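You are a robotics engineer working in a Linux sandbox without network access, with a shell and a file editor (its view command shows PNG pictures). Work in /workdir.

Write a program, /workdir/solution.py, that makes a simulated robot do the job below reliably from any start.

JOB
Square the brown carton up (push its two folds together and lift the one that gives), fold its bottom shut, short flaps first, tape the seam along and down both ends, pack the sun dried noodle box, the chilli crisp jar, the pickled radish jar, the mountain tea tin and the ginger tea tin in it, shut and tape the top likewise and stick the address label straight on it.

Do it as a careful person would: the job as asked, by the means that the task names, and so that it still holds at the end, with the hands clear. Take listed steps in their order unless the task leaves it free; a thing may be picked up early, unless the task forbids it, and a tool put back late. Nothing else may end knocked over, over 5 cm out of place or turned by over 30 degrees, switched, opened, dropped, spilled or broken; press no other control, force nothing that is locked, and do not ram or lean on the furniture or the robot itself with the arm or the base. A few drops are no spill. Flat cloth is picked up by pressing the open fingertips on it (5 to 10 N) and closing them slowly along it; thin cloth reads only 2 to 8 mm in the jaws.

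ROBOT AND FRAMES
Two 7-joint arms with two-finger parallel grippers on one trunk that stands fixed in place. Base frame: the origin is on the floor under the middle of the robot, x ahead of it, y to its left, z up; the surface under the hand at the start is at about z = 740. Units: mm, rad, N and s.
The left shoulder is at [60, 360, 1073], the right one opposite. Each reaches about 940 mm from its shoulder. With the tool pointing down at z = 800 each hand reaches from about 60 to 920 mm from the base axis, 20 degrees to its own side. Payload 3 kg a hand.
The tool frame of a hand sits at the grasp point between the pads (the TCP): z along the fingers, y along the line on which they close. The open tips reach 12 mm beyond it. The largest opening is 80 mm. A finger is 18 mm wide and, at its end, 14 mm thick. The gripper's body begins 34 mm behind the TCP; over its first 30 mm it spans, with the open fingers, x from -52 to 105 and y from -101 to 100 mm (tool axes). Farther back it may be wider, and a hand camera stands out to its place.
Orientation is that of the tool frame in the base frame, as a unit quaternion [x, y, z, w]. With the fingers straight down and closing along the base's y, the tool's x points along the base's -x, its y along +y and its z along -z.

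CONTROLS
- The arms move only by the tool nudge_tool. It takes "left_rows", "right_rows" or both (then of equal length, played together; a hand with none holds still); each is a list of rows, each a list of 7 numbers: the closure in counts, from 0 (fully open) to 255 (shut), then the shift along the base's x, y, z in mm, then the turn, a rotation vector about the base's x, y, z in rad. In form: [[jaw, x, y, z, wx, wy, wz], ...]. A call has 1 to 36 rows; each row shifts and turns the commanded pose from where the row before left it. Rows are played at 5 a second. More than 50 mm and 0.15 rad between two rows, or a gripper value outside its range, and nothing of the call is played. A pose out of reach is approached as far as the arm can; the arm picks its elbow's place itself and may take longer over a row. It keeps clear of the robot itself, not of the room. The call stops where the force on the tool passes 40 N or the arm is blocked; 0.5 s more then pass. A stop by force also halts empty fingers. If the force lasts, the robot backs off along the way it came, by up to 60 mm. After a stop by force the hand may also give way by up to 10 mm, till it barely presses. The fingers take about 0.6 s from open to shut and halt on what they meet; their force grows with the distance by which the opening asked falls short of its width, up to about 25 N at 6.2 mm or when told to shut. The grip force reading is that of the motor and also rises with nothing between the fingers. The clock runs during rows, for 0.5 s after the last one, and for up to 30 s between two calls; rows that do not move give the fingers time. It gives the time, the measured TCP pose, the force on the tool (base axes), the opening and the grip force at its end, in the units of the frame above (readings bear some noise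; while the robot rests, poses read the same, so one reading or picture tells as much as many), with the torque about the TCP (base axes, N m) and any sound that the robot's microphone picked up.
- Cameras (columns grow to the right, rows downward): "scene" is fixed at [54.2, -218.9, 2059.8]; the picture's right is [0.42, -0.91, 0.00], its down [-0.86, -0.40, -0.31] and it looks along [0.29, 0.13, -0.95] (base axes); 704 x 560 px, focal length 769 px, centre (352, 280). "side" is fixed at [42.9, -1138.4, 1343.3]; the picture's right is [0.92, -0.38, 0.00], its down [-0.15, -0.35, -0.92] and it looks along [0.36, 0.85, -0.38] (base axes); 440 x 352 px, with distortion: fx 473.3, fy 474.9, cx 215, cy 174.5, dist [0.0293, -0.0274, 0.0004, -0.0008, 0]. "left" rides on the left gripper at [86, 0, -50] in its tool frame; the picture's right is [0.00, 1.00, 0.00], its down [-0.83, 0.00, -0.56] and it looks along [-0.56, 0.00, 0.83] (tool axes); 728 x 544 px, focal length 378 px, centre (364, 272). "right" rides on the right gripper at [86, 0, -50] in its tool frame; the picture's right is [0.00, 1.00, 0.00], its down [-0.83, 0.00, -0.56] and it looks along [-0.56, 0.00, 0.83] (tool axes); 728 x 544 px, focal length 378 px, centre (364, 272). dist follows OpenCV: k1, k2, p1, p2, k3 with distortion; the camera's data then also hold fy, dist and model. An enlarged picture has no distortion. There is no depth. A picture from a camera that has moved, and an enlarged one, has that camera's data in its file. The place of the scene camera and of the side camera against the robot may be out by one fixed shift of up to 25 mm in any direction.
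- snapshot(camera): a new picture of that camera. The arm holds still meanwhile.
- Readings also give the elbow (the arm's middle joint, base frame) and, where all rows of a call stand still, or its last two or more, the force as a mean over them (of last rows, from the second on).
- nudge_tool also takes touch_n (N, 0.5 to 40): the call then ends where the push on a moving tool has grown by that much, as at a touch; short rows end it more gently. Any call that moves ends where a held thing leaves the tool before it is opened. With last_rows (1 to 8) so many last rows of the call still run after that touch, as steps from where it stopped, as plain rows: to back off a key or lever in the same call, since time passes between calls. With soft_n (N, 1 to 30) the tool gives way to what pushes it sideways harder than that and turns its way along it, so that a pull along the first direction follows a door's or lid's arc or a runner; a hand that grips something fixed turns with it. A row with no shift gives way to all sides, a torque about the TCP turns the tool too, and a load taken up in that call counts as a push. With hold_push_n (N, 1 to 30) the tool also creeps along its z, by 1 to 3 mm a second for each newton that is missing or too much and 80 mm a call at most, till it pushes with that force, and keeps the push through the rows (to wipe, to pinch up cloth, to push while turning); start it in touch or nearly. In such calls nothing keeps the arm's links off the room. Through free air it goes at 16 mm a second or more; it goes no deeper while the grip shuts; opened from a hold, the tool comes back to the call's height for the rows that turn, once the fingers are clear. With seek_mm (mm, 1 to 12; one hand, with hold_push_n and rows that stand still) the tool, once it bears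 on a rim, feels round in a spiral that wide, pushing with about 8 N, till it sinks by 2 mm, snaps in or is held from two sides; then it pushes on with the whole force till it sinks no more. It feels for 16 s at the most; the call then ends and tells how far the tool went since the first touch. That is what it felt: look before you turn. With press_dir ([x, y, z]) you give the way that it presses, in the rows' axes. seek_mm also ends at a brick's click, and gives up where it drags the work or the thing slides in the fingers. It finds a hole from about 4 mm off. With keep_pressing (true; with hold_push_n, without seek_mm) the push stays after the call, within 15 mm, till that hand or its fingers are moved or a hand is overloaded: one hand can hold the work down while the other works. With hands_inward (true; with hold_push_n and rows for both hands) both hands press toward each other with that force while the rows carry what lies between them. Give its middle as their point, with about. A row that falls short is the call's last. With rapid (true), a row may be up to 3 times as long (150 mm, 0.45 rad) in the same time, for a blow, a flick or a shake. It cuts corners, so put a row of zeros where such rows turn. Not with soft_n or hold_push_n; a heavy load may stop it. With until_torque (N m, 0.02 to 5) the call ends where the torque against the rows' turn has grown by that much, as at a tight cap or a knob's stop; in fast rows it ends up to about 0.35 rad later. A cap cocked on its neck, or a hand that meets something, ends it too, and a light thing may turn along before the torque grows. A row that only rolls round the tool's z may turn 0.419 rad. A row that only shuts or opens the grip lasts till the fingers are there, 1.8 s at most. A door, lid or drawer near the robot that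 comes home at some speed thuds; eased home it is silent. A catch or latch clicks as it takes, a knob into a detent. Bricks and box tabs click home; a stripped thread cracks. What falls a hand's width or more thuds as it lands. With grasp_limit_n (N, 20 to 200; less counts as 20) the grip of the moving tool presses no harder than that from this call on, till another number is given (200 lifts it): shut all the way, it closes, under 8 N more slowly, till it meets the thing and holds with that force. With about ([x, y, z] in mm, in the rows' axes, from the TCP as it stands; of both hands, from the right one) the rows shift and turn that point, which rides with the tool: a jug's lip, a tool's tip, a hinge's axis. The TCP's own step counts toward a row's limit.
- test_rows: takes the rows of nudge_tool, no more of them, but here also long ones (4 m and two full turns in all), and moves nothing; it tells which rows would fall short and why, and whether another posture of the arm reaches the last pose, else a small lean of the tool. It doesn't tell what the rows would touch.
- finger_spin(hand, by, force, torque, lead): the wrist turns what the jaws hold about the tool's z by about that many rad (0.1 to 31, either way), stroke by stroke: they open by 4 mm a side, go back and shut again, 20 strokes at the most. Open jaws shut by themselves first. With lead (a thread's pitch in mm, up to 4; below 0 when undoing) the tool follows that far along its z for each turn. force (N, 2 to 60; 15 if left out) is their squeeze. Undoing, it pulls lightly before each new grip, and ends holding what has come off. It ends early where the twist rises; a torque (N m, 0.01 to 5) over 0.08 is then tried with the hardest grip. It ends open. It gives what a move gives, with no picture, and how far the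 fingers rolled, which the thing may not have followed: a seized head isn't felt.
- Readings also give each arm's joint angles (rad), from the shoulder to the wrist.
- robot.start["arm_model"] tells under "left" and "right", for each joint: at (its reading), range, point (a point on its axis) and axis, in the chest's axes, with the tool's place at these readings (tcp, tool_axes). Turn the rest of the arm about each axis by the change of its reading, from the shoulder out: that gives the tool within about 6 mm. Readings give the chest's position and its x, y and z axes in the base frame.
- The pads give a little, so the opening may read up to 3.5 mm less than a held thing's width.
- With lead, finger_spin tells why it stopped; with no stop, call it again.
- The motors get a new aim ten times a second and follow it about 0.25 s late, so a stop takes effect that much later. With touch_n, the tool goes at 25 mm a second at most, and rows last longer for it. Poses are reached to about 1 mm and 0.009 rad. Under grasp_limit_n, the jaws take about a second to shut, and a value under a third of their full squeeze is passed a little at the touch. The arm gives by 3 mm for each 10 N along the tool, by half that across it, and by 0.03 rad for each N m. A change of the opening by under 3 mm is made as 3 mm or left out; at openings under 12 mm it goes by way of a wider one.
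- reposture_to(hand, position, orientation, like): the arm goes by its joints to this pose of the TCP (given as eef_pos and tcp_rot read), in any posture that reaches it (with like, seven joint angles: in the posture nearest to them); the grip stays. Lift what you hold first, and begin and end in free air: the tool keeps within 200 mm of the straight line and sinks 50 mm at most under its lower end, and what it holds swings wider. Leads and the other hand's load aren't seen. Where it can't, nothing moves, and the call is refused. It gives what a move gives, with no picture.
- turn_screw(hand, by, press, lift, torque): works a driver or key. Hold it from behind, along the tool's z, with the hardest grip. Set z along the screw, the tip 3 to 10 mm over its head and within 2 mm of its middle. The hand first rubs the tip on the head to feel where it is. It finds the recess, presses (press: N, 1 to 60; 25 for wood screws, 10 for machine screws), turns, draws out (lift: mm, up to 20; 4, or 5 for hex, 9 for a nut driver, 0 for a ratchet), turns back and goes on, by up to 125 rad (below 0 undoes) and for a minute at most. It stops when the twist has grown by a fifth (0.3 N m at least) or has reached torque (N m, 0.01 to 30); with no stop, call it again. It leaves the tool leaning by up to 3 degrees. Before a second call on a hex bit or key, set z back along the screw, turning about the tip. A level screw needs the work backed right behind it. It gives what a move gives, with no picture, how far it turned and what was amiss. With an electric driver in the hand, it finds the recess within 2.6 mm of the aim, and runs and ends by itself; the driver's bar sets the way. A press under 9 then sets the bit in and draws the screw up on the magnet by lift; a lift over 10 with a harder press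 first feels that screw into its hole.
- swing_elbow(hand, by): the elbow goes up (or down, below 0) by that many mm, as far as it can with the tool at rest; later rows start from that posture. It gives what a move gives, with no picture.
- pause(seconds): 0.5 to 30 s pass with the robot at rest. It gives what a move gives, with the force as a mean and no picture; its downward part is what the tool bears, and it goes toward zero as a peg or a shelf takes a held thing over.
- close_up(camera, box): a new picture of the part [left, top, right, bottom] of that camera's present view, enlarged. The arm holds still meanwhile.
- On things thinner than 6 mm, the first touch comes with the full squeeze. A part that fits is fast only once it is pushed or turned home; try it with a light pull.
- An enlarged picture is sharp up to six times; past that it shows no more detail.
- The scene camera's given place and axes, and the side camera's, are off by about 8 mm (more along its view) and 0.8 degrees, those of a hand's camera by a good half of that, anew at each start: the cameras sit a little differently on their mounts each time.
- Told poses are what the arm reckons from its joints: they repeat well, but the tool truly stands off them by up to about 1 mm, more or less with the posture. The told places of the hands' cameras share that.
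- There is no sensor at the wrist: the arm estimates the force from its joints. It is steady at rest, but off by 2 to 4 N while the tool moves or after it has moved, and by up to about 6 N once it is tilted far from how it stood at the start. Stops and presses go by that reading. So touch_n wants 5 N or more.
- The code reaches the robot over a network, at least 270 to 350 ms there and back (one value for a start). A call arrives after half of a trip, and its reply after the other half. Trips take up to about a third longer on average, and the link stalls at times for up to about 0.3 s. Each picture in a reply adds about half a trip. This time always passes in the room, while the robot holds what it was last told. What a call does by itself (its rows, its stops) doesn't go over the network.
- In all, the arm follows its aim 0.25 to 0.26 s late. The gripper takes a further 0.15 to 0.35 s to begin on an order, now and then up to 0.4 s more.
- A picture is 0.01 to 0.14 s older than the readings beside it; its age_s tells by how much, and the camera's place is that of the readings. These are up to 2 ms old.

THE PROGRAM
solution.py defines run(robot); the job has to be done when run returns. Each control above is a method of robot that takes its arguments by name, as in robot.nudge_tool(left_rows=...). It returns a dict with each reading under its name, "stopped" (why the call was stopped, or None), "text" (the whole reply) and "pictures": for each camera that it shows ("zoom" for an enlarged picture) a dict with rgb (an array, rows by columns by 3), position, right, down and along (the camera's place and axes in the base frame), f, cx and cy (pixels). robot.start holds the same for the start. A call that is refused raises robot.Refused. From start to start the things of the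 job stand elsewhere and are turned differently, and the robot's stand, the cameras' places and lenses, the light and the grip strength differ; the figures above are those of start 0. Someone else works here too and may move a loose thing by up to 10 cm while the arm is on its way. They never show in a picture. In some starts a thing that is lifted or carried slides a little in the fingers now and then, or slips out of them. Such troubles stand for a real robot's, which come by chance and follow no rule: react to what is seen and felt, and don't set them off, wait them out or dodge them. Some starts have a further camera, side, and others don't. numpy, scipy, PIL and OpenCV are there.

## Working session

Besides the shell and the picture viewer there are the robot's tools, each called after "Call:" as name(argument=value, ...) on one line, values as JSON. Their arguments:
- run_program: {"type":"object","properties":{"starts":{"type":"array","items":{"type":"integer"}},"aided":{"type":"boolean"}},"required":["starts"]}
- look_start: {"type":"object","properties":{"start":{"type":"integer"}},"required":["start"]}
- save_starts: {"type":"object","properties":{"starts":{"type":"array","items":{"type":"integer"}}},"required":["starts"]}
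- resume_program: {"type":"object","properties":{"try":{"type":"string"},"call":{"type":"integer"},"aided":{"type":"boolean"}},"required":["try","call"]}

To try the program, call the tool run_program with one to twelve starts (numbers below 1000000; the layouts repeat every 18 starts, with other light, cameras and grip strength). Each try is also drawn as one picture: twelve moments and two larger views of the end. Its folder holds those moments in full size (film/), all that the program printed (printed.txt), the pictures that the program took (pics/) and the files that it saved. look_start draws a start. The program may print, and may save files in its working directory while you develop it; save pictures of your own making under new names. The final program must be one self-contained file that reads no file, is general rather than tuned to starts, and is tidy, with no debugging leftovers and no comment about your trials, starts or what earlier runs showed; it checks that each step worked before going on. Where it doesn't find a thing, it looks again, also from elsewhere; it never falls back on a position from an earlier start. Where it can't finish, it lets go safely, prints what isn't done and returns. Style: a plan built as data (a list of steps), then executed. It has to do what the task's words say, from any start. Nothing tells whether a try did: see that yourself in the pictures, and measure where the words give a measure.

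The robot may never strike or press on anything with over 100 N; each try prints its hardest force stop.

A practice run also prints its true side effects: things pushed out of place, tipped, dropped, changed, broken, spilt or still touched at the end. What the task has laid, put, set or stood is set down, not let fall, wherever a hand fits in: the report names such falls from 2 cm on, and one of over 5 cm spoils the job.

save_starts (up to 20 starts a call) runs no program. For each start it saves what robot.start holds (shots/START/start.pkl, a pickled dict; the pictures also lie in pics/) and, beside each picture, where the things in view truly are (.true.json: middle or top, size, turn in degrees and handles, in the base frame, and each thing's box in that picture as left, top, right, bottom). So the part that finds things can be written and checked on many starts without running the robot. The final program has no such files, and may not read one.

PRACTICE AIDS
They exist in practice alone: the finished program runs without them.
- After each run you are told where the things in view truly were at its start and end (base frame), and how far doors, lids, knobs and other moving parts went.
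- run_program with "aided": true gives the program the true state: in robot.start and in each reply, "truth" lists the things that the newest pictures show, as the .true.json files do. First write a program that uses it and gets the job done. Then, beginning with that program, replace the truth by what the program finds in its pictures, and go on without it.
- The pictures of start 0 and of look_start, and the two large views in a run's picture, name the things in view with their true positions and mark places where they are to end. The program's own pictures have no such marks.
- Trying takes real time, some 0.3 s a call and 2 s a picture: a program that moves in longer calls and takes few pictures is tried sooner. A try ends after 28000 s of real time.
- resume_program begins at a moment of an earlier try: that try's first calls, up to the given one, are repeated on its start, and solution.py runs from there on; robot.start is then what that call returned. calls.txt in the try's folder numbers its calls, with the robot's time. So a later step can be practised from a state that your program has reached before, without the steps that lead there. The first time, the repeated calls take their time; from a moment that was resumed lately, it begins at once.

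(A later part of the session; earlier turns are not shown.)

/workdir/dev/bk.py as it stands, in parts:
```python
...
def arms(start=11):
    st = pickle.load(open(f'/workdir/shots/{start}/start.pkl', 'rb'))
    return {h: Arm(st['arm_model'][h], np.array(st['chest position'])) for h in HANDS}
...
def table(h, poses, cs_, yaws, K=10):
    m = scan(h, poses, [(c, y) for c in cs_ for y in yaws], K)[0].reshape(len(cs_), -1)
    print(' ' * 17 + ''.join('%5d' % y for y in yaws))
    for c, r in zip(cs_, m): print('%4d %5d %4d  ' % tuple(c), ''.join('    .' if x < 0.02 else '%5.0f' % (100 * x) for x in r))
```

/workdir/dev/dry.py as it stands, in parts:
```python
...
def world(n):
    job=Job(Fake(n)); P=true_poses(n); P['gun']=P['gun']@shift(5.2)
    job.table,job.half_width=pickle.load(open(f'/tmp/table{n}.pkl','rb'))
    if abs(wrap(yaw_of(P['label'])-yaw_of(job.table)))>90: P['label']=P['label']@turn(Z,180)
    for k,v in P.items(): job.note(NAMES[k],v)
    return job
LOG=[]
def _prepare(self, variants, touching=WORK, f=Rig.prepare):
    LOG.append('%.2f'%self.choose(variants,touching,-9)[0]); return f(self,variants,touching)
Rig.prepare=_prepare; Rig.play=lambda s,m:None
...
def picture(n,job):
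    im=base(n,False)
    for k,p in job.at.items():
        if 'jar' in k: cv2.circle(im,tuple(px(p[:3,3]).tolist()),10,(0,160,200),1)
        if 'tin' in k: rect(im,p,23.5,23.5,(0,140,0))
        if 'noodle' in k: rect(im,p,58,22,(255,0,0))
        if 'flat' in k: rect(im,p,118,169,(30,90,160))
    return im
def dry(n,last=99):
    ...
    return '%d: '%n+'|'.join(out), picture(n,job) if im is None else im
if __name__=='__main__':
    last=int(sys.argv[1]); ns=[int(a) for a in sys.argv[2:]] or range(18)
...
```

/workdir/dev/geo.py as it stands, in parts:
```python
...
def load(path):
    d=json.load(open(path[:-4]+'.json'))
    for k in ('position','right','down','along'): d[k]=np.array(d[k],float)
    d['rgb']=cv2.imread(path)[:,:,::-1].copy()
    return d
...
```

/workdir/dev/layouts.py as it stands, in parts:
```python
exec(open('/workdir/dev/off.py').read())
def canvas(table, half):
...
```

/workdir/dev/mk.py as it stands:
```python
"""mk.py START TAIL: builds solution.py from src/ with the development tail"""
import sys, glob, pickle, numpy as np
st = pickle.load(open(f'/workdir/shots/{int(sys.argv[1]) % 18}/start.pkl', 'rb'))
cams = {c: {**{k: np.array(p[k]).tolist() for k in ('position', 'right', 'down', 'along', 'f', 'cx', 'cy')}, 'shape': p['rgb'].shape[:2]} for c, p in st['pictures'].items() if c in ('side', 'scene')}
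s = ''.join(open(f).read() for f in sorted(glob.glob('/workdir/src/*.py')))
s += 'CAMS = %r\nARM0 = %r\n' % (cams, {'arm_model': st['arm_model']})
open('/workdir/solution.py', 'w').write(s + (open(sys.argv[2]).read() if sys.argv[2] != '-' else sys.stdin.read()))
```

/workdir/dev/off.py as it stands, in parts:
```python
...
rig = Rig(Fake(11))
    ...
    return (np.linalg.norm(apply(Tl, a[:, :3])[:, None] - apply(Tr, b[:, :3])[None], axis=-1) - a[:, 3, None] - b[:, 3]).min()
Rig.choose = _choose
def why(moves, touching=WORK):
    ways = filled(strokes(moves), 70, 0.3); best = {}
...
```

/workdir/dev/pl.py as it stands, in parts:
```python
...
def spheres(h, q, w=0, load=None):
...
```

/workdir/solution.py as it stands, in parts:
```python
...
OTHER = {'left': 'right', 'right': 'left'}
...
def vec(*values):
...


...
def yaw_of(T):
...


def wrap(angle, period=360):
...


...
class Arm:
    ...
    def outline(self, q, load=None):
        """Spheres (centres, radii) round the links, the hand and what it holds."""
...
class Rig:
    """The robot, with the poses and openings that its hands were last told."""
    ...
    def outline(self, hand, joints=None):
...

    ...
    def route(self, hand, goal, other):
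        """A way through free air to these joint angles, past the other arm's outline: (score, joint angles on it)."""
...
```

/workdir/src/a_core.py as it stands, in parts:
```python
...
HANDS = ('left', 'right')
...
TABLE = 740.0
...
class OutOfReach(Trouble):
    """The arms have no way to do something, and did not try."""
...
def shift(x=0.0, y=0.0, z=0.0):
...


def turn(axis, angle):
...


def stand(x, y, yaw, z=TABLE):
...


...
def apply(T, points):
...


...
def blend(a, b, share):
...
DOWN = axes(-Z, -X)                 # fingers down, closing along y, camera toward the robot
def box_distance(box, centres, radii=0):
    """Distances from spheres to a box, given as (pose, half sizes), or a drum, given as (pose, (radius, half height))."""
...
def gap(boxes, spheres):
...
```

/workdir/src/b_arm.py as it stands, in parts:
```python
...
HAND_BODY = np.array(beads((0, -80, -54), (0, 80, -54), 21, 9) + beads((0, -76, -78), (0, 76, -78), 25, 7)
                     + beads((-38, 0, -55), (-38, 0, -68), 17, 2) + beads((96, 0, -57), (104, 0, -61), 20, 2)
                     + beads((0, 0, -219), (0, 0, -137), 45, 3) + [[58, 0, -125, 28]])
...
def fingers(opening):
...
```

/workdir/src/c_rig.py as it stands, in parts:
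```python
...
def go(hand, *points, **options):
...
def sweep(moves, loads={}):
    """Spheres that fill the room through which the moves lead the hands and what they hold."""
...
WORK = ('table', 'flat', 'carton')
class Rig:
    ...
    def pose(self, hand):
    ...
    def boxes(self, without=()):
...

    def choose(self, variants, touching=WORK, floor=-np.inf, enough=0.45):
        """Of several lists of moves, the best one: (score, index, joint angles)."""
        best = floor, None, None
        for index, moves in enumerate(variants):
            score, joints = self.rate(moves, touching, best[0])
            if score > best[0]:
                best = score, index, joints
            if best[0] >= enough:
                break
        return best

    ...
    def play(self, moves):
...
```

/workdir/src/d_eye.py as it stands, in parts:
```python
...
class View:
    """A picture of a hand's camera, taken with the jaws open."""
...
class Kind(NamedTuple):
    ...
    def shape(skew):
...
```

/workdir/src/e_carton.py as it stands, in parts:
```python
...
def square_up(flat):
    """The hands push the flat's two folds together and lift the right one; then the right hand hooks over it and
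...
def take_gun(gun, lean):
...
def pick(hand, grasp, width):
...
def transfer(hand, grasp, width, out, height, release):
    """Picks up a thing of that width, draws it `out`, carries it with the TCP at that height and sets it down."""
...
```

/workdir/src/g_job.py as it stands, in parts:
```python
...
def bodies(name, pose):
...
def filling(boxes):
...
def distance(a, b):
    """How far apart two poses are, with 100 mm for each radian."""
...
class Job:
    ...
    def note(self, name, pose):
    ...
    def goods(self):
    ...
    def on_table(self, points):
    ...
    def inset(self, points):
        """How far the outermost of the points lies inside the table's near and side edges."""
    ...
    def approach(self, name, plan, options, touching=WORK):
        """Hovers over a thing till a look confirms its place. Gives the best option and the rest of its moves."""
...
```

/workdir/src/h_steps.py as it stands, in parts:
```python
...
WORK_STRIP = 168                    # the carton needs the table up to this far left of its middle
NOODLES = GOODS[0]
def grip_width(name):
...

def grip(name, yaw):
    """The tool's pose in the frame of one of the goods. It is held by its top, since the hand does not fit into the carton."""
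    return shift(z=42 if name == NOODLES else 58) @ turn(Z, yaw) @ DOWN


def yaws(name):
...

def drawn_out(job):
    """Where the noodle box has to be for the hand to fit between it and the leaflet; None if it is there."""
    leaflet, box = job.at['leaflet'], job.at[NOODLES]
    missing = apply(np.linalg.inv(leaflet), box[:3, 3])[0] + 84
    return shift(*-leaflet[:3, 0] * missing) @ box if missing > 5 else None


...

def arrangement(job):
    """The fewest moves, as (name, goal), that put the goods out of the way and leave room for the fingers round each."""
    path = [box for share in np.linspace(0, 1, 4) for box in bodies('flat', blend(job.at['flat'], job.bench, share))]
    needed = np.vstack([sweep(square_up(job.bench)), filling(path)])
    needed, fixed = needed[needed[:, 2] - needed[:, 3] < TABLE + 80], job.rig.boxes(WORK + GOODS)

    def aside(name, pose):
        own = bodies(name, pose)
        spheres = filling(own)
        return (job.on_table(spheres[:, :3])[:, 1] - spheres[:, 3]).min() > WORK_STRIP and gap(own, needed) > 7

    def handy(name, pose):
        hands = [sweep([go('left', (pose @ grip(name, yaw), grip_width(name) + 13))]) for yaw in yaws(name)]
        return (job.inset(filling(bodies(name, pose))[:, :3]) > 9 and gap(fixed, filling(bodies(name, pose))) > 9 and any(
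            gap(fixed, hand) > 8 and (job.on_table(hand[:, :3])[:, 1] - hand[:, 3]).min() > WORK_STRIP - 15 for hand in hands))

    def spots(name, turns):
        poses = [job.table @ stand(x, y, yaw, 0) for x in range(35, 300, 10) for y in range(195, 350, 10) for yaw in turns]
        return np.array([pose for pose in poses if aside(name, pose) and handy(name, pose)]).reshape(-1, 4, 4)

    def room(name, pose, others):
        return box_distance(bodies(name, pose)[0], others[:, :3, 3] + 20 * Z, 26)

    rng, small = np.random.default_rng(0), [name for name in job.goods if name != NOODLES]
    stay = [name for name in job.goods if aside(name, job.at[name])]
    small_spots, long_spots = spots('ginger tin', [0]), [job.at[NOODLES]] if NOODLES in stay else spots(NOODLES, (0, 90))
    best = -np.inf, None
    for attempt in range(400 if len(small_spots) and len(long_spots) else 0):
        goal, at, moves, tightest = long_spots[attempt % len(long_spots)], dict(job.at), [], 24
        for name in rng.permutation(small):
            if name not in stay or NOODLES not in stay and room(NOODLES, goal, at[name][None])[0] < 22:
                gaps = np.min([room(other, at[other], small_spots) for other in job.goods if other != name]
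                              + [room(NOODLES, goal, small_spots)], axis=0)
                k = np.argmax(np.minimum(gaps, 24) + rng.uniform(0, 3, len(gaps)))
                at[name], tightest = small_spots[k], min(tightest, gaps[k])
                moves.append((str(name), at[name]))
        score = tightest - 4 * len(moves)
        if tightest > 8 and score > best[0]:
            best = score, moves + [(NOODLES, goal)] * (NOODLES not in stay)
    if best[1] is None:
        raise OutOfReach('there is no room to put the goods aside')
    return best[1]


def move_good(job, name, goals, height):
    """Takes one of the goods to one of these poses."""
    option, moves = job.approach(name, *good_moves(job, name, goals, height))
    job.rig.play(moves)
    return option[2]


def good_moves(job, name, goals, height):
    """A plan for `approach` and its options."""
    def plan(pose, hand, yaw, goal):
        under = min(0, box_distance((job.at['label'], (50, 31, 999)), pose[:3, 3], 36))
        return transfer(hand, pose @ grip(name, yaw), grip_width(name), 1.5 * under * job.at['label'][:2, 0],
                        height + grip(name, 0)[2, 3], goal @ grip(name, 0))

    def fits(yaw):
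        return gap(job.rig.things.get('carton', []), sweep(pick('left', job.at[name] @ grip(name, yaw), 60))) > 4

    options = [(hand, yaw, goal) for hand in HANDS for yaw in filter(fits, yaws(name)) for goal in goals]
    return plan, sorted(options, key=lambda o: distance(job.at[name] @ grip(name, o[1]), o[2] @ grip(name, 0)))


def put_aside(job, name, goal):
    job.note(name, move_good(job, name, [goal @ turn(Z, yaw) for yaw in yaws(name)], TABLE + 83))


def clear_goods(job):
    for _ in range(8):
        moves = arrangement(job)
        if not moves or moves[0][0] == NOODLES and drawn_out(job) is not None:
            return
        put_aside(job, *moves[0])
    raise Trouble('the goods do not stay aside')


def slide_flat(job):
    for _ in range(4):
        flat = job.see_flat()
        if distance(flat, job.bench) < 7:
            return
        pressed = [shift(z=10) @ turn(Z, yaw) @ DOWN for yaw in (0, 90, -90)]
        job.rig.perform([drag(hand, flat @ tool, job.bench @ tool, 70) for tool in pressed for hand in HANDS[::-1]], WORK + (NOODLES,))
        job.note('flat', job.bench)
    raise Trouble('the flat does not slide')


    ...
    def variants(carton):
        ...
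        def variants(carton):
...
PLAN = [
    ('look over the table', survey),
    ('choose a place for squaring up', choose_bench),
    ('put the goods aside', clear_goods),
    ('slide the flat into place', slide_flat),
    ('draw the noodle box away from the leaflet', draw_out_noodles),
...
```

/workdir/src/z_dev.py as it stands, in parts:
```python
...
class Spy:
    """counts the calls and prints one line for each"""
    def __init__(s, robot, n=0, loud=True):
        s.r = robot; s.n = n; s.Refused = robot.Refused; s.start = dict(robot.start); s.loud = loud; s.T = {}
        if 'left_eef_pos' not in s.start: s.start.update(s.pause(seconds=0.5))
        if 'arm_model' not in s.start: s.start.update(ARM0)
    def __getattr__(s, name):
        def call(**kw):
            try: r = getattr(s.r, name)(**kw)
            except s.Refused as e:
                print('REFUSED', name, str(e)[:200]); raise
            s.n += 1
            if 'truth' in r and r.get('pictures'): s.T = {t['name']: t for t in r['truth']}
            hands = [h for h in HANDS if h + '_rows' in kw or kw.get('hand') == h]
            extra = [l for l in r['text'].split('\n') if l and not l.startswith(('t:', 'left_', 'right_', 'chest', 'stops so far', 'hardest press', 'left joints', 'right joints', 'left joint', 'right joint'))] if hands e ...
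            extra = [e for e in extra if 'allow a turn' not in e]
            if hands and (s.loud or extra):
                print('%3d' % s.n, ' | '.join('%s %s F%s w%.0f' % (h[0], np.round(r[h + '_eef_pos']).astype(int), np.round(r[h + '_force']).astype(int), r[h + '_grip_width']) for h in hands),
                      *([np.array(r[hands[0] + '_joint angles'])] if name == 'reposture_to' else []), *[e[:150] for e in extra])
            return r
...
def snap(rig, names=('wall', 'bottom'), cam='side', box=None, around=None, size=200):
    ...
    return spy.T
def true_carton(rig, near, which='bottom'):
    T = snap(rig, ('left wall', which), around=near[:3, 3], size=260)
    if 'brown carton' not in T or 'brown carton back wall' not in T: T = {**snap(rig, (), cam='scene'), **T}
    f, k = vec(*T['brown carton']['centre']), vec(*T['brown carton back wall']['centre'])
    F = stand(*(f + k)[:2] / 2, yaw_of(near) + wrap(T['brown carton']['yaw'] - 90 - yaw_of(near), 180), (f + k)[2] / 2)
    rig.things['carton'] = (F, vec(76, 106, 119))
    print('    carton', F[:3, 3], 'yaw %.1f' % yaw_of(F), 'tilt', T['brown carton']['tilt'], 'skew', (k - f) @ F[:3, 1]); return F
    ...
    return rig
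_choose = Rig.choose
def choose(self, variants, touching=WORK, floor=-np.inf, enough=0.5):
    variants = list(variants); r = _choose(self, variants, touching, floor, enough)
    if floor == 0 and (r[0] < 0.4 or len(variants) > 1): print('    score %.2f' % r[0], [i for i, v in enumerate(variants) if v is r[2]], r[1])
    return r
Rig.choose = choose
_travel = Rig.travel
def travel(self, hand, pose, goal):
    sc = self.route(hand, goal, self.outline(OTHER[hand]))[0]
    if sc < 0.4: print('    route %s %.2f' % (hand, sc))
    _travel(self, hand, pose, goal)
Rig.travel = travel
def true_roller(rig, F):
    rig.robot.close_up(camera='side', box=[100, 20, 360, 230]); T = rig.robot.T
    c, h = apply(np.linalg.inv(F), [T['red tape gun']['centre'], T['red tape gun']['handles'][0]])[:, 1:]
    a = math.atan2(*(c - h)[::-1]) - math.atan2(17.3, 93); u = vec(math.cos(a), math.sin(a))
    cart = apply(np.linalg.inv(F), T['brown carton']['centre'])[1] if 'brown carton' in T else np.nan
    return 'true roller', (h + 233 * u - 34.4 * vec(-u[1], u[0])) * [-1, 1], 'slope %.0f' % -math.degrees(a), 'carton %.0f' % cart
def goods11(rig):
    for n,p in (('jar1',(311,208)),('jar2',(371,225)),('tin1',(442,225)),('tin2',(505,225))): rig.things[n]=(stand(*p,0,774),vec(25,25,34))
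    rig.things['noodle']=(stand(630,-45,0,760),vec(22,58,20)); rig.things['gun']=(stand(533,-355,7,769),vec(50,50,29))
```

View /workdir/pics/lay.png

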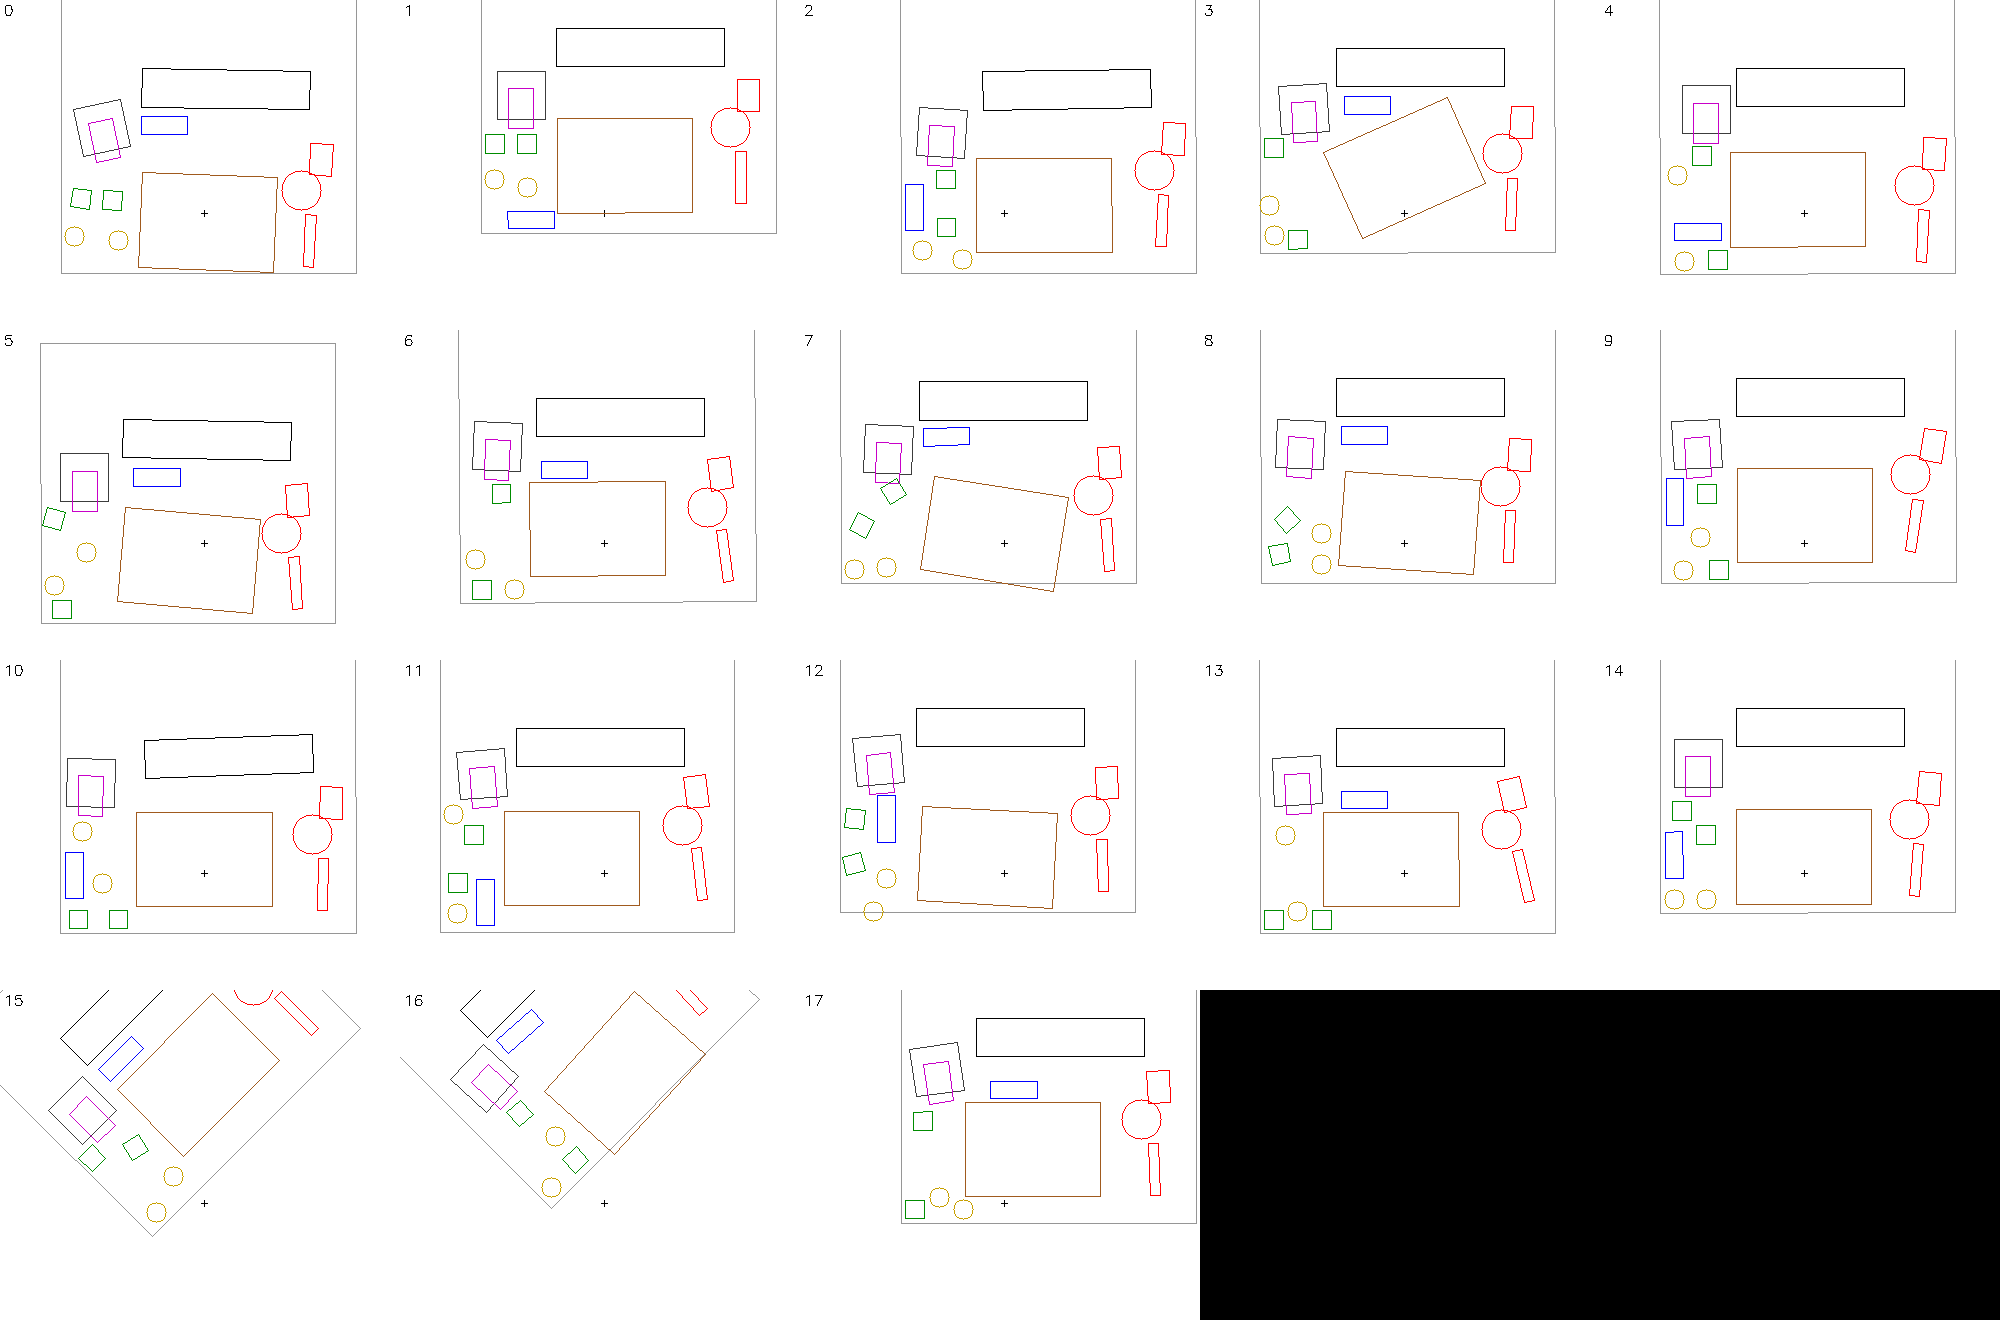

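```bash
cd /workdir; python3 - <<'EOF'
s=open('src/h_steps.py').read()
old=s[s.index("def arrangement(job):"):s.index("def move_good(")]
new='''def arrangement(job):
    """A few moves, as (name, goal), that put the goods out of the way and leave room for the fingers round each."""
    path = [box for share in np.linspace(0, 1, 4) for box in bodies('flat', blend(job.at['flat'], job.bench, share))]
    needed = np.vstack([sweep(square_up(job.bench)), sweep(take_gun(job.at['gun'], 0)), filling(path)])
    needed, fixed = needed[needed[:, 2] - needed[:, 3] < TABLE + 80], job.rig.boxes(WORK + GOODS)

    def off_middle(spheres):
        return (np.abs(job.on_table(spheres[:, :3])[:, 1]) - spheres[:, 3]).min()

    def aside(name, pose):
        return off_middle(filling(bodies(name, pose))) > WORK_STRIP and gap(bodies(name, pose), needed) > 7

    def handy(name, pose):
        own = filling(bodies(name, pose))
        hands = (sweep([go('left', (pose @ grip(name, yaw), grip_width(name) + 13))]) for yaw in yaws(name))
        return (job.inset(own[:, :3]) > 9 and gap(fixed, own) > 12
                and any(all(np.linalg.norm((p[:3, 3] - arm.shoulder)[:2]) < 760 for p in (pose, job.at[name]))
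                        for arm in job.rig.arms.values())
                and any(gap(fixed, hand) > 10 and off_middle(hand) > WORK_STRIP - 15 for hand in hands))

    def spots(name, turns, sides):
        poses = [job.table @ stand(x, side * y, yaw, 0) for side in sides for x in range(35, 480 - 180 * (side > 0), 10)
                 for y in range(195, 350, 10) for yaw in turns]
        return np.array([pose for pose in poses if aside(name, pose) and handy(name, pose)]).reshape(-1, 4, 4)

    def room(name, pose, others):
        return box_distance(bodies(name, pose)[0], others[:, :3, 3] + 20 * Z, 26)

    rng, small = np.random.default_rng(0), [name for name in job.goods if name != NOODLES]
    stay = [name for name in job.goods if aside(name, job.at[name])]
    small_spots = spots('ginger tin', [0], [1])
    long_spots = [job.at[NOODLES]] if NOODLES in stay else spots(NOODLES, (0, 90), (1, -1))
    best = -np.inf, None
    for attempt in range(600 if len(small_spots) and len(long_spots) else 0):
        goal, at, moves = long_spots[attempt % len(long_spots)], dict(job.at), []
        tightest = min(24, gap(fixed, filling(bodies(NOODLES, goal))))
        for name in rng.permutation(small):
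            if name not in stay or NOODLES not in stay and room(NOODLES, goal, at[name][None])[0] < 24:
                gaps = np.min([room(other, at[other], small_spots) for other in job.goods if other != name]
                              + [room(NOODLES, goal, small_spots) - 6], axis=0)
                k = np.argmax(np.minimum(gaps, 24) + rng.uniform(0, 3, len(gaps)))
                at[name], tightest = small_spots[k], min(tightest, gaps[k])
                moves.append((str(name), at[name]))
        moves += [(NOODLES, goal)] * (NOODLES not in stay)
        score = tightest - sum(4 + 0.005 * distance(job.at[name], goal) for name, goal in moves)
        if tightest > 8 and score > best[0]:
            best = score, moves
    if best[1] is None:
        raise OutOfReach('there is no room to put the goods aside')
    return best[1]


'''
s=s.replace(old,new)
old=s[s.index("def put_aside("):s.index("def slide_flat(")]
new='''def clear_goods(job):
    for name, goal in arrangement(job):
        if name != NOODLES or drawn_out(job) is None:
            job.note(name, move_good(job, name, [goal @ turn(Z, yaw) for yaw in yaws(name)], TABLE + 83))


'''
s=s.replace(old,new)
open('src/h_steps.py','w').write(s)
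s=open('dev/dry.py').read()
s=s.replace("    LOG.append('%.2f'%self.choose(variants,touching,-9)[0]); return f(self,variants,touching)","""    sc,i,_=self.choose(variants,touching,-9); LOG.append('%.2f'%sc)
    if sc<0.04 and i is not None:
        global rig; rig=self; why(variants[i],touching); sys.stdout.flush()
    return f(self,variants,touching)""")
open('dev/dry.py','w').write(s)
EOF
time OMP_NUM_THREADS=1 python3 dev/dry.py 7 | sed 's/np.float64//g' | cut -c1-260
```

```text
left [0.06] err 0 at 14/19 [295.9 144.2 858. ] limit j4 0.14 at 15 j4min 2.20 j6 0.59 {'trunk': (13, 131), 'chilli jar': (153, -4), 'mountain tin': (160, 37), 'radish jar': (155, 26), 'label': (169, 22)}
left [0.56, 0.54, 0.53, 0.51, 0.42] err 0 at 17/18 [ 524.9  134.1 1090. ] limit j7 0.65 at 8 j4min 2.07 j6 0.47 {'mountain tin': (148, 26), 'radish jar': (153, 15), 'label': (145, 1)}
0: choose_ [170.0, 55.0] (13s)|clear_goods FAIL ['0.48', '0.54', '-0.14'] the arms cannot reach their work
1: choose_ [170.0, 10.0]|clear_g 0.55 0.45|slide_f 0.47|draw_ou 0.32|clear_g 0.19|square 0.13 @529,-211,0
2: choose_ [170.0, 10.0]|clear_g 0.51 0.53 0.46|slide_f 0.45|draw_ou 0.43|clear_g 0.10|square 0.17 @430,-259,0
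3: choose_ [155.0, 40.0]|clear_g 0.60 0.53 0.33 0.53|slide_f 0.62|draw_ou 0.32|clear_g 0.21|square 0.20 @465,-128,0
4: choose_ [185.0, 25.0] (14s)|clear_g 0.56 0.46 0.56|slide_f 0.62|draw_ou 0.20|clear_g 0.21|square 0.15 @444,-143,0
5: choose_ [170.0, 40.0] (13s)|clear_g 0.62 0.21|slide_f 0.59|draw_ou 0.53|clear_g 0.60 0.21|square 0.08 @379,-79,0
6: choose_ [185.0, 25.0]|clear_g 0.55 0.52 0.16|slide_f 0.62|draw_ou 0.46|clear_g 0.14|square 0.20 @446,-143,0
7: choose_ [140.0, 10.0]|clear_goods FAIL ['0.32', '-0.03'] the arms cannot reach their work
8: choose_ [155.0, 40.0]|clear_goods FAIL [] there is no room to put the goods aside
9: choose_ [170.0, 10.0]|clear_g 0.53 0.45|slide_f 0.62|draw_ou 0.46|clear_g 0.21|square 0.21 @480,-161,0
10: choose_ [185.0, 10.0]|clear_g 0.27 0.55 0.60 0.53 0.21|slide_f 0.62|draw_ou |clear_g |square 0.19 @445,-159,0
11: choose_ [185.0, 40.0] (15s)|clear_g 0.41 0.58 0.60|slide_f 0.60|draw_ou 0.53|clear_g 0.21|square 0.21 @447,-77,0
12: choose_ [139.0, 3.0]|clear_g 0.49|slide_f |draw_ou 0.45|clear_g 0.10|square 0.15 @450,-116,-3
13: choose_ [185.0, 40.0]|clear_g 0.52 0.53 0.40|slide_f 0.62|draw_ou 0.42|clear_g 0.20|square 0.20 @444,-127,0
14: choose_ [140.0, 10.0]|clear_g 0.60 0.41 0.59 0.38|slide_f 0.62|draw_ou 0.42|clear_g 0.21|square 0.20 @451,-159,0
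15: choose_ [155.0, 25.0]|clear_goods FAIL [] there is no room to put the goods aside
16: choose_ [95.0, 25.0] (8s)|clear_goods FAIL [] there is no room to put the goods aside
17: choose_ [185.0, 40.0]|clear_g 0.60 0.60 0.18|slide_f 0.47|draw_ou 0.64|clear_g 0.21|square 0.36 @545,-231,0
real	1m29.171s
user	2m54.127s
sys	0m1.447s
```

```bash
cd /workdir; python3 - <<'EOF'
s=open('src/h_steps.py').read()
old=s[s.index("def grip(name, yaw):"):s.index("def drawn_out(")]
new='''def grip(name, yaw=0, offset=0):
    """The tool's pose in the frame of one of the goods. It is held by its top, since the hand does not fit into the carton."""
    return shift(z=42 if name == NOODLES else 58) @ turn(Z, yaw) @ shift(offset) @ DOWN


def yaws(name):
    return sorted(range(-180, 180, max(30, KINDS[name].period)), key=abs)


def grips(name):
    return [(yaw, offset) for offset in ((0, 11, -11) if 'tin' in name else (0,)) for yaw in yaws(name)]


def grip_room(name, poses, boxes):
    """For each pose of one of the goods, the room between the boxes and the hand in its best grip."""
    hand = np.vstack([fingers(grip_width(name) + 13), HAND_BODY[:9:4]])
    centres = apply(np.reshape(poses, (-1, 1, 4, 4)) @ [grip(name, *way) for way in grips(name) if way[0] >= 0], hand[:, :3])
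    return np.min([box_distance(box, centres, hand[:, 3]).min(-1) for box in boxes], axis=0).max(1)


'''
s=s.replace(old,new)
old=s[s.index("def arrangement(job):"):s.index("def move_good(")]
new='''def arrangement(job):
    """A few moves, as (name, goal), that put the goods out of the way and leave room for the hand at each."""
    path = [box for share in np.linspace(0, 1, 4) for box in bodies('flat', blend(job.at['flat'], job.bench, share))]
    needed = np.vstack([sweep(square_up(job.bench)), sweep(take_gun(job.at['gun'], 0)), filling(path)])
    needed, fixed = needed[needed[:, 2] - needed[:, 3] < TABLE + 80], job.rig.boxes(WORK + GOODS)
    strip = job.table @ shift(150), (150, WORK_STRIP, 120)

    def aside(name, pose):
        return gap([strip], filling(bodies(name, pose))) > 0 and gap(bodies(name, pose), needed) > 7

    def handy(name, pose):
        own = filling(bodies(name, pose))
        return (job.inset(own[:, :3]) > 8 and gap(fixed, own) > 12 and grip_room(name, pose, fixed + [strip])[0] > 4 and any(
            all(np.linalg.norm((p[:3, 3] - arm.shoulder)[:2]) < 760 for p in (pose, job.at[name])) for arm in job.rig.arms.values()))

    def spots(name, turns, sides):
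        poses = [job.table @ stand(x, side * y, yaw, 0) for side in sides for x in range(33, 480 - 180 * (side > 0), 10)
                 for y in range(196, 350, 10) for yaw in turns]
        return np.array([pose for pose in poses if aside(name, pose) and handy(name, pose)]).reshape(-1, 4, 4)

    def others(at, names):
        return [box for name in names for box in bodies(name, at[name])]

    def attempt(goal):
        at, moves, tightest = dict(job.at), [], 12
        for name in map(str, rng.permutation(small)):
            blocks = NOODLES not in stay and min(grip_room(NOODLES, goal, bodies(name, at[name]))[0],
                                                 gap(bodies(NOODLES, goal), filling(bodies(name, at[name])))) < 8
            if name not in stay or blocks or rng.random() < 0.1:
                near = others(at, set(job.goods) - {name})
                room = np.min([box_distance(box, small_spots[:, :3, 3] + 20 * Z, 25) for box in near + bodies(NOODLES, goal)], axis=0)
                k = np.argmax(np.minimum(room, rng.uniform(8, 30)) + rng.uniform(0, 3, len(room)))
                tightest = min(tightest, room[k], *grip_room(name, [at[name], small_spots[k]], near + fixed))
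                at[name] = small_spots[k]
                moves.append((name, at[name]))
        at[NOODLES] = goal
        moves += [(NOODLES, goal)] * (NOODLES not in stay)
        for k, name in enumerate(job.goods):
            tightest = min(tightest, *grip_room(name, at[name], others(at, job.goods[k + 1:]) + fixed + [strip]))
        return tightest, moves

    rng, small = np.random.default_rng(0), [name for name in job.goods if name != NOODLES]
    stay = [name for name in job.goods if aside(name, job.at[name])]
    small_spots = spots('ginger tin', [0], [1])
    long_spots = [job.at[NOODLES]] if NOODLES in stay else spots(NOODLES, (0, 90), (1, -1))
    attempts = [attempt(long_spots[k % len(long_spots)]) for k in range(800)] if len(small_spots) and len(long_spots) else []
    attempts = [(tightest - sum(2 + 0.002 * distance(job.at[name], goal) for name, goal in moves), moves)
                for tightest, moves in attempts if tightest > 3]
    if not attempts:
        raise OutOfReach('there is no room to put the goods aside')
    return max(attempts, key=lambda attempt: attempt[0])[1]


'''
s=s.replace(old,new)
old=s[s.index("def move_good("):s.index("def clear_goods(")]
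new='''def good_moves(job, name, goals, height):
    """A plan for `approach`, and its options, that takes one of the goods to one of these poses at that height."""
    def plan(pose, hand, way, goal):
        under = min(0, box_distance((job.at['label'], (50, 31, 999)), pose[:3, 3], 36))
        return transfer(hand, pose @ grip(name, *way), grip_width(name), 1.5 * under * job.at['label'][:2, 0],
                        height + grip(name)[2, 3], goal @ grip(name, 0, way[1]))

    def fits(way):
        return gap(job.rig.things.get('carton', []), sweep(pick('left', job.at[name] @ grip(name, *way), 60))) > 4

    options = [(hand, way, goal) for way in filter(fits, grips(name)) for goal in goals for hand in HANDS]
    return plan, sorted(options, key=lambda o: distance(job.at[name] @ grip(name, *o[1]), o[2] @ grip(name)) + 30 * abs(o[1][1]))


def move_good(job, name, goals, height):
    option, moves = job.approach(name, *good_moves(job, name, goals, height))
    job.rig.play(moves)
    return option[2]


'''
s=s.replace(old,new)
open('src/h_steps.py','w').write(s)
s=open('src/c_rig.py').read()
s=s.replace("enough=0.45","enough=0.35")
open('src/c_rig.py','w').write(s)
s=open('src/z_dev.py').read()
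s=s.replace("enough=0.5","enough=0.35")
open('src/z_dev.py','w').write(s)
EOF
time OMP_NUM_THREADS=1 python3 dev/dry.py 7 | sed 's/np.float64//g' | cut -c1-260
```

```text
right [-0.16, -0.16, -0.18, -0.19, -0.29, -0.39] err 0 at 24/25 [ 733.8 -455.6 1090. ] limit j4 0.85 at 11 j4min 1.46 j6 0.44 {'chilli jar': (149, 33), 'ginger tin': (134, 36), 'gun': (143, 25), 'leaflet': (-17, -28), 'radish jar': (160, 22)}
0: choose_ [170.0, 55.0] (13s)|clear_goods FAIL [] there is no room to put the goods aside
1: choose_ [170.0, 10.0]|clear_goods FAIL [] there is no room to put the goods aside
2: choose_ [170.0, 10.0]|clear_goods FAIL [] there is no room to put the goods aside
3: choose_ [155.0, 40.0]|clear_goods FAIL [] there is no room to put the goods aside
4: choose_ [185.0, 25.0] (14s)|clear_goods FAIL [] there is no room to put the goods aside
5: choose_ [170.0, 40.0] (13s)|clear_goods FAIL [] there is no room to put the goods aside
6: choose_ [185.0, 25.0]|clear_goods FAIL [] there is no room to put the goods aside
7: choose_ [140.0, 10.0]|clear_goods FAIL [] there is no room to put the goods aside
8: choose_ [155.0, 40.0]|clear_goods FAIL [] there is no room to put the goods aside
9: choose_ [170.0, 10.0]|clear_goods FAIL [] there is no room to put the goods aside
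10: choose_ [185.0, 10.0]|clear_goods FAIL ['0.57', '0.42', '-0.76'] the arms cannot reach their work
11: choose_ [185.0, 40.0] (15s)|clear_goods FAIL [] there is no room to put the goods aside
12: choose_ [139.0, 3.0]|clear_goods FAIL [] there is no room to put the goods aside
13: choose_ [185.0, 40.0]|clear_goods FAIL [] there is no room to put the goods aside
14: choose_ [140.0, 10.0]|clear_goods FAIL [] there is no room to put the goods aside
15: choose_ [155.0, 25.0]|clear_goods FAIL [] there is no room to put the goods aside
16: choose_ [95.0, 25.0]|clear_goods FAIL [] there is no room to put the goods aside
17: choose_ [185.0, 40.0]|clear_goods FAIL [] there is no room to put the goods aside
real	1m21.026s
user	2m34.424s
sys	0m1.194s
```

```bash
cd /workdir; sed -i 's/for x in range(33, 480 - 180 \* (side > 0), 10)/for x in range(33, 300, 10)/' src/h_steps.py; cat > /tmp/b.py <<'EOF'
src=open('/workdir/dev/dry.py').read().replace("if __name__=='__main__':","if 0:")
exec(src)
import inspect
code=open('/workdir/src/h_steps.py').read()
code=code[code.index('def arrangement'):code.index('def good_moves')].replace("    attempts = [(tightest -","    print(stay,len(small_spots),len(long_spots),sorted([round(a[0]) for a in attempts])[-10:]); print([(np.linalg.inv(job.table)@p)[:2,3].round().tolist() for p in long_spots][:99:9])\n    attempts = [(tightest -")
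exec(code)
for n,S in ((1,(170,10)),(0,(170,55)),(8,(155,40))):
    job=world(n); job.bench=job.table@shift(*S)
    try: arrangement(job)
    except Trouble as e: print(e)
print(grip_room('chilli jar',job.at['chilli jar'],bodies('gun',job.at['gun'])), [grip_room(g,job.at[g],job.rig.boxes(WORK+GOODS)) for g in GOODS])
EOF
OMP_NUM_THREADS=1 python3 /tmp/b.py
```

```text
['noodle box', 'chilli jar', 'mountain tin'] 98 1 [-30, -30, -30, -30, -30, -30, -30, -30, -30, -30]
[[371.0, 111.0]]
there is no room to put the goods aside
['noodle box', 'chilli jar'] 66 1 [-32, -32, -32, -32, -32, -32, -32, -32, -32, -32]
[[369.0, 111.0]]
there is no room to put the goods aside
['noodle box', 'mountain tin'] 63 1 [-31, -31, -31, -31, -31, -31, -31, -31, -31, -31]
[[370.0, 109.0]]
there is no room to put the goods aside
[403.3] [array([-24.1]), array([199.1]), array([124.8]), array([170.]), array([69.5])]
```

```bash
cd /workdir; sed -i 's/strip = job.table @ shift(150), (150, WORK_STRIP, 120)/strip = job.table @ shift(250), (250, WORK_STRIP, 120)/' src/h_steps.py
python3 - <<'EOF'
s=open('src/z_dev.py').read()
s=s[:s.index("def true_carton(")]+'''_choose = Rig.choose
_prepare = Rig.prepare
def choose(self, variants, touching=WORK, floor=-np.inf, enough=0.35):
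    self.last = r = _choose(self, variants, touching, floor, enough); return r
def prepare(self, variants, touching=WORK):
    try: return _prepare(self, variants, touching)
    finally:
        if touching and self.last[0] < 0.15: print('    score %.2f #%s' % self.last[:2])
Rig.choose, Rig.prepare = choose, prepare
_travel = Rig.travel
def travel(self, hand, pose, goal):
    sc = self.route(hand, goal, self.outline(OTHER[hand]))[0]
    if sc < 0.2: print('    route %s %.2f' % (hand, sc))
    _travel(self, hand, pose, goal)
Rig.travel = travel
TRUE = {'noodle box': 'sun dried noodle box', 'chilli jar': 'chilli crisp jar', 'radish jar': 'pickled radish jar', 'mountain tin': 'mountain tea tin', 'ginger tin': 'ginger tea tin', 'label': 'address label'}
def true_pose(T, name):
    if name == 'gun' and 'red tape gun' in T and T['red tape gun'].get('handles'): t = T['red tape gun']; return stand(*t['handles'][0][:2], t['yaw']) @ shift(130.2, 27.3)
    if name == 'flat' and 'brown carton' in T: t = T['brown carton']; return stand(*t['centre'][:2], t['yaw'] + 90) @ shift(0, -70)
    if TRUE.get(name) in T: t = T[TRUE[name]]; return stand(*t['centre'][:2], t['yaw'] + 90 * (name == 'label'))
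_track = Job.track
def track(self, views):
    old = dict(self.at); seen = _track(self, views); out = []
    for name in self.at:
        P = true_pose(self.rig.robot.T, name)
        if name in seen and distance(old[name], self.at[name]) > 8: out.append('%s moved %.0f' % (name, distance(old[name], self.at[name])))
        if P is not None:
            d = np.linalg.inv(P) @ self.at[name]; a = wrap(yaw_of(d), KINDS[name].period) * (KINDS[name].period > 10)
            if np.hypot(*d[:2, 3]) > 3.5 or abs(a) > 4: out.append('%s%s off %.0f %.0f %.0f' % (name, '' if name in seen else ' (unseen)', *d[:2, 3], a))
    if out: print('%3d track:' % self.rig.robot.n, '; '.join(out))
    return seen
Job.track = track
_find_carton = find_carton
def find_carton(eyes, views, shape, guess, doubt):
    s = _find_carton(eyes, views, shape, guess, doubt); spy = JOB[0].rig.robot; T = spy.T; true = ''
    if 'brown carton' in T and 'brown carton back wall' in T:
        f, k = vec(*T['brown carton']['centre']), vec(*T['brown carton back wall']['centre'])
        true = 'true %s %.1f %s' % ((f + k) / 2, wrap(T['brown carton']['yaw'] - 90, 180), {n[13:-5]: round(t['now']) for n, t in sorted(T.items()) if 'now' in t and 'brown' in n})
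    print('%3d carton' % spy.n, guess[:3], '->', s.values, 's%.2f' % s.support, true)
    if KEEP: pickle.dump((eyes.mount, [v.raw for v in views], guess, s, T), open('see%03d.pkl' % spy.n, 'wb'))
    return s
_view = View.__init__
def view(self, hand, picture):
    _view(self, hand, picture); self.raw = hand, {**picture, 'rgb': cv2.imencode('.png', picture['rgb'])[1]}
View.__init__ = view
JOB, KEEP = [], True
def state(job):
    return pickle.dumps(({k: v for k, v in vars(job).items() if k not in ('rig', 'eyes')}, job.eyes.mount, job.rig.things, job.rig.jaws, job.rig.loads, job.rig.robot.n))
def begin(robot):
    if not STATE: job = Job(Spy(robot, 0, False))
    else:
        own, mount, things, jaws, loads, n = pickle.loads(STATE); job = Job(Spy(robot, n, False))
        vars(job).update(own); job.eyes.mount, job.rig.things, job.rig.jaws, job.rig.loads = mount, things, jaws, loads
    JOB.append(job); return job
def steps(job, first=None, last=99):
    for k, (text, step, *args) in list(enumerate(PLAN))[FIRST if first is None else first:last + 1]:
        open('state%02d.pkl' % k, 'wb').write(state(job)); t0 = time.process_time()
        print('== %d %s (call %d)' % (k, text, job.rig.robot.n))
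        try: step(job, *args)
        except Trouble as e:
            print('TROUBLE', e); snap(job.rig, ('zzz',), cam='scene'); return False
    open('state%02d.pkl' % (k + 1), 'wb').write(state(job)); print('== end (call %d)' % job.rig.robot.n)
    return True
'''
s=s.replace("if 'truth' in r and r.get('pictures'): s.T = {t['name']: t for t in r['truth']}","if 'truth' in r and r.get('pictures'): s.T = {**(s.T if name == 'snapshot' and s.n - s.at < 9 else {}), **{t['name']: t for t in r['truth']}}; s.at = s.n").replace("s.T = {}\n","s.T = {}; s.at = 0\n")
open('src/z_dev.py','w').write(s)
open('dev/mk.py','w').write('''"""mk.py RUN STEP LAST [TAIL]: builds solution.py from src/ with the development tail; RUN = - for a fresh start"""
import sys, glob, pickle, numpy as np
run, first, last = sys.argv[1], int(sys.argv[2]), int(sys.argv[3])
folder = None if run == '-' else glob.glob(f'/workdir/runs/{run}*')[0]
st = pickle.load(open(f'/workdir/shots/{int(folder.split("start")[1]) % 18 if folder else 0}/start.pkl', 'rb'))
cams = {c: {**{k: np.array(p[k]).tolist() for k in ('position', 'right', 'down', 'along', 'f', 'cx', 'cy')}, 'shape': p['rgb'].shape[:2]} for c, p in st['pictures'].items() if c in ('side', 'scene')}
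state = open(f'{folder}/state{first:02d}.pkl', 'rb').read() if folder else b''
s = ''.join(open(f).read() for f in sorted(glob.glob('/workdir/src/*.py')))
s += 'CAMS = %r\\nARM0 = %r\\nSTATE = %r\\nFIRST = %d\\n' % (cams, {'arm_model': st['arm_model']}, state, first)
s += open(sys.argv[4]).read() if len(sys.argv) > 4 else 'def run(robot):\\n    steps(begin(robot), last=%d)\\n' % last
open('/workdir/solution.py', 'w').write(s)
if state: print(folder.split('/')[-1], 'call', pickle.loads(state)[-1])
''')
s=open('dev/off.py').read()
s=s.replace("Rig.choose = _choose\n","Rig.choose, Rig.prepare, Job.track, find_carton = _choose, _prepare, _track, _find_carton\n")
open('dev/off.py','w').write(s)
EOF
python3 dev/mk.py - 0 9; time OMP_NUM_THREADS=1 python3 dev/dry.py 7 | sed 's/np.float64//g' | cut -c1-260
```

```text
right [-0.34] err 2 at 22/27 [ 293.8 -496.   842. ] limit j4 0.00 at 22 j4min 2.02 j6 0.42 {'trunk': (20, 72), 'gun': (164, 35), 'leaflet': (113, 10), 'label': (170, 17)}
right [-1.28] err 11 at 19/23 [ 303.3 -455.5  904. ] limit j4 0.00 at 18 j4min 1.90 j6 0.56 {'trunk': (46, 114), 'gun': (143, 11), 'leaflet': (113, 10), 'label': (138, 12)}
left [-2.91] err 29 at 26/27 [ 303.6 -403.8 1090. ] limit j7 0.00 at 0 j4min 0.12 j6 0.70 {'leaflet': (113, 10)}
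0: choose_ [170.0, 55.0] (12s)|clear_g 0.51 0.57 0.37|slide_f 0.61|draw_ou 0.22|clear_g 0.21|square 0.17 @431,-115,0
1: choose_ [170.0, 10.0]|clear_g 0.56 0.45|slide_f 0.47|draw_ou 0.32|clear_g 0.21|square 0.13 @529,-211,0
2: choose_ [170.0, 10.0]|clear_g 0.42 0.37 0.42|slide_f 0.45|draw_ou 0.43|clear_goods FAIL ['-0.34'] the arms cannot reach their work
3: choose_ [155.0, 40.0]|clear_g 0.41 0.60 0.33 0.43 (9s)|slide_f 0.45|draw_ou 0.32|clear_g 0.21|square 0.16 @465,-128,0
4: choose_ [185.0, 25.0] (14s)|clear_g 0.47 0.39 0.40|slide_f 0.62|draw_ou 0.20|clear_g 0.19|square 0.14 @444,-143,0
5: choose_ [170.0, 40.0] (12s)|clear_g 0.62 0.25|slide_f 0.59|draw_ou 0.53|clear_goods FAIL ['-1.28'] the arms cannot reach their work
6: choose_ [185.0, 25.0]|clear_g 0.55 0.53 0.35|slide_f 0.36|draw_ou 0.46|clear_g 0.21|square 0.20 @446,-143,0
7: choose_ [140.0, 10.0]|clear_g 0.37 0.11 0.48|slide_f 0.61|draw_ou 0.21|clear_g 0.20|square 0.15 @450,-111,0
8: choose_ [155.0, 40.0]|clear_g 0.62 0.55 0.45 0.36|slide_f 0.35|draw_ou 0.33|clear_g 0.21|square 0.14 @465,-129,0
9: choose_ [170.0, 10.0]|clear_g 0.37 0.35|slide_f 0.40|draw_ou 0.37|clear_g 0.20|square 0.21 @480,-161,0
10: choose_ [185.0, 10.0]|clear_g 0.51 0.39 0.42 0.29|slide_f 0.62|draw_ou |clear_g |square 0.19 @445,-159,0
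11: choose_ [185.0, 40.0] (15s)|clear_g 0.43 0.39 0.48|slide_f 0.60|draw_ou 0.53|clear_g 0.21|square 0.13 @447,-77,0
12: choose_ [139.0, 3.0]|clear_g 0.34 0.62|slide_f |draw_ou 0.45|clear_g 0.17|square 0.17 @450,-116,-3
13: choose_ [185.0, 40.0]|clear_g 0.50 0.60 0.42|slide_f 0.62|draw_ou 0.42|clear_goods FAIL ['-2.91'] the arms cannot reach their work
14: choose_ [140.0, 10.0]|clear_g 0.35 0.45|slide_f 0.62|draw_ou 0.42|clear_g 0.20|square 0.20 @451,-159,0
15: choose_ [155.0, 25.0]|clear_goods FAIL [] there is no room to put the goods aside
16: choose_ [95.0, 25.0]|clear_goods FAIL [] there is no room to put the goods aside
17: choose_ [185.0, 40.0]|clear_g 0.52 0.60 0.42|slide_f 0.47|draw_ou 0.64|clear_g 0.21|square 0.36 @545,-231,0
real	2m19.928s
user	4m27.791s
sys	0m1.592s
```

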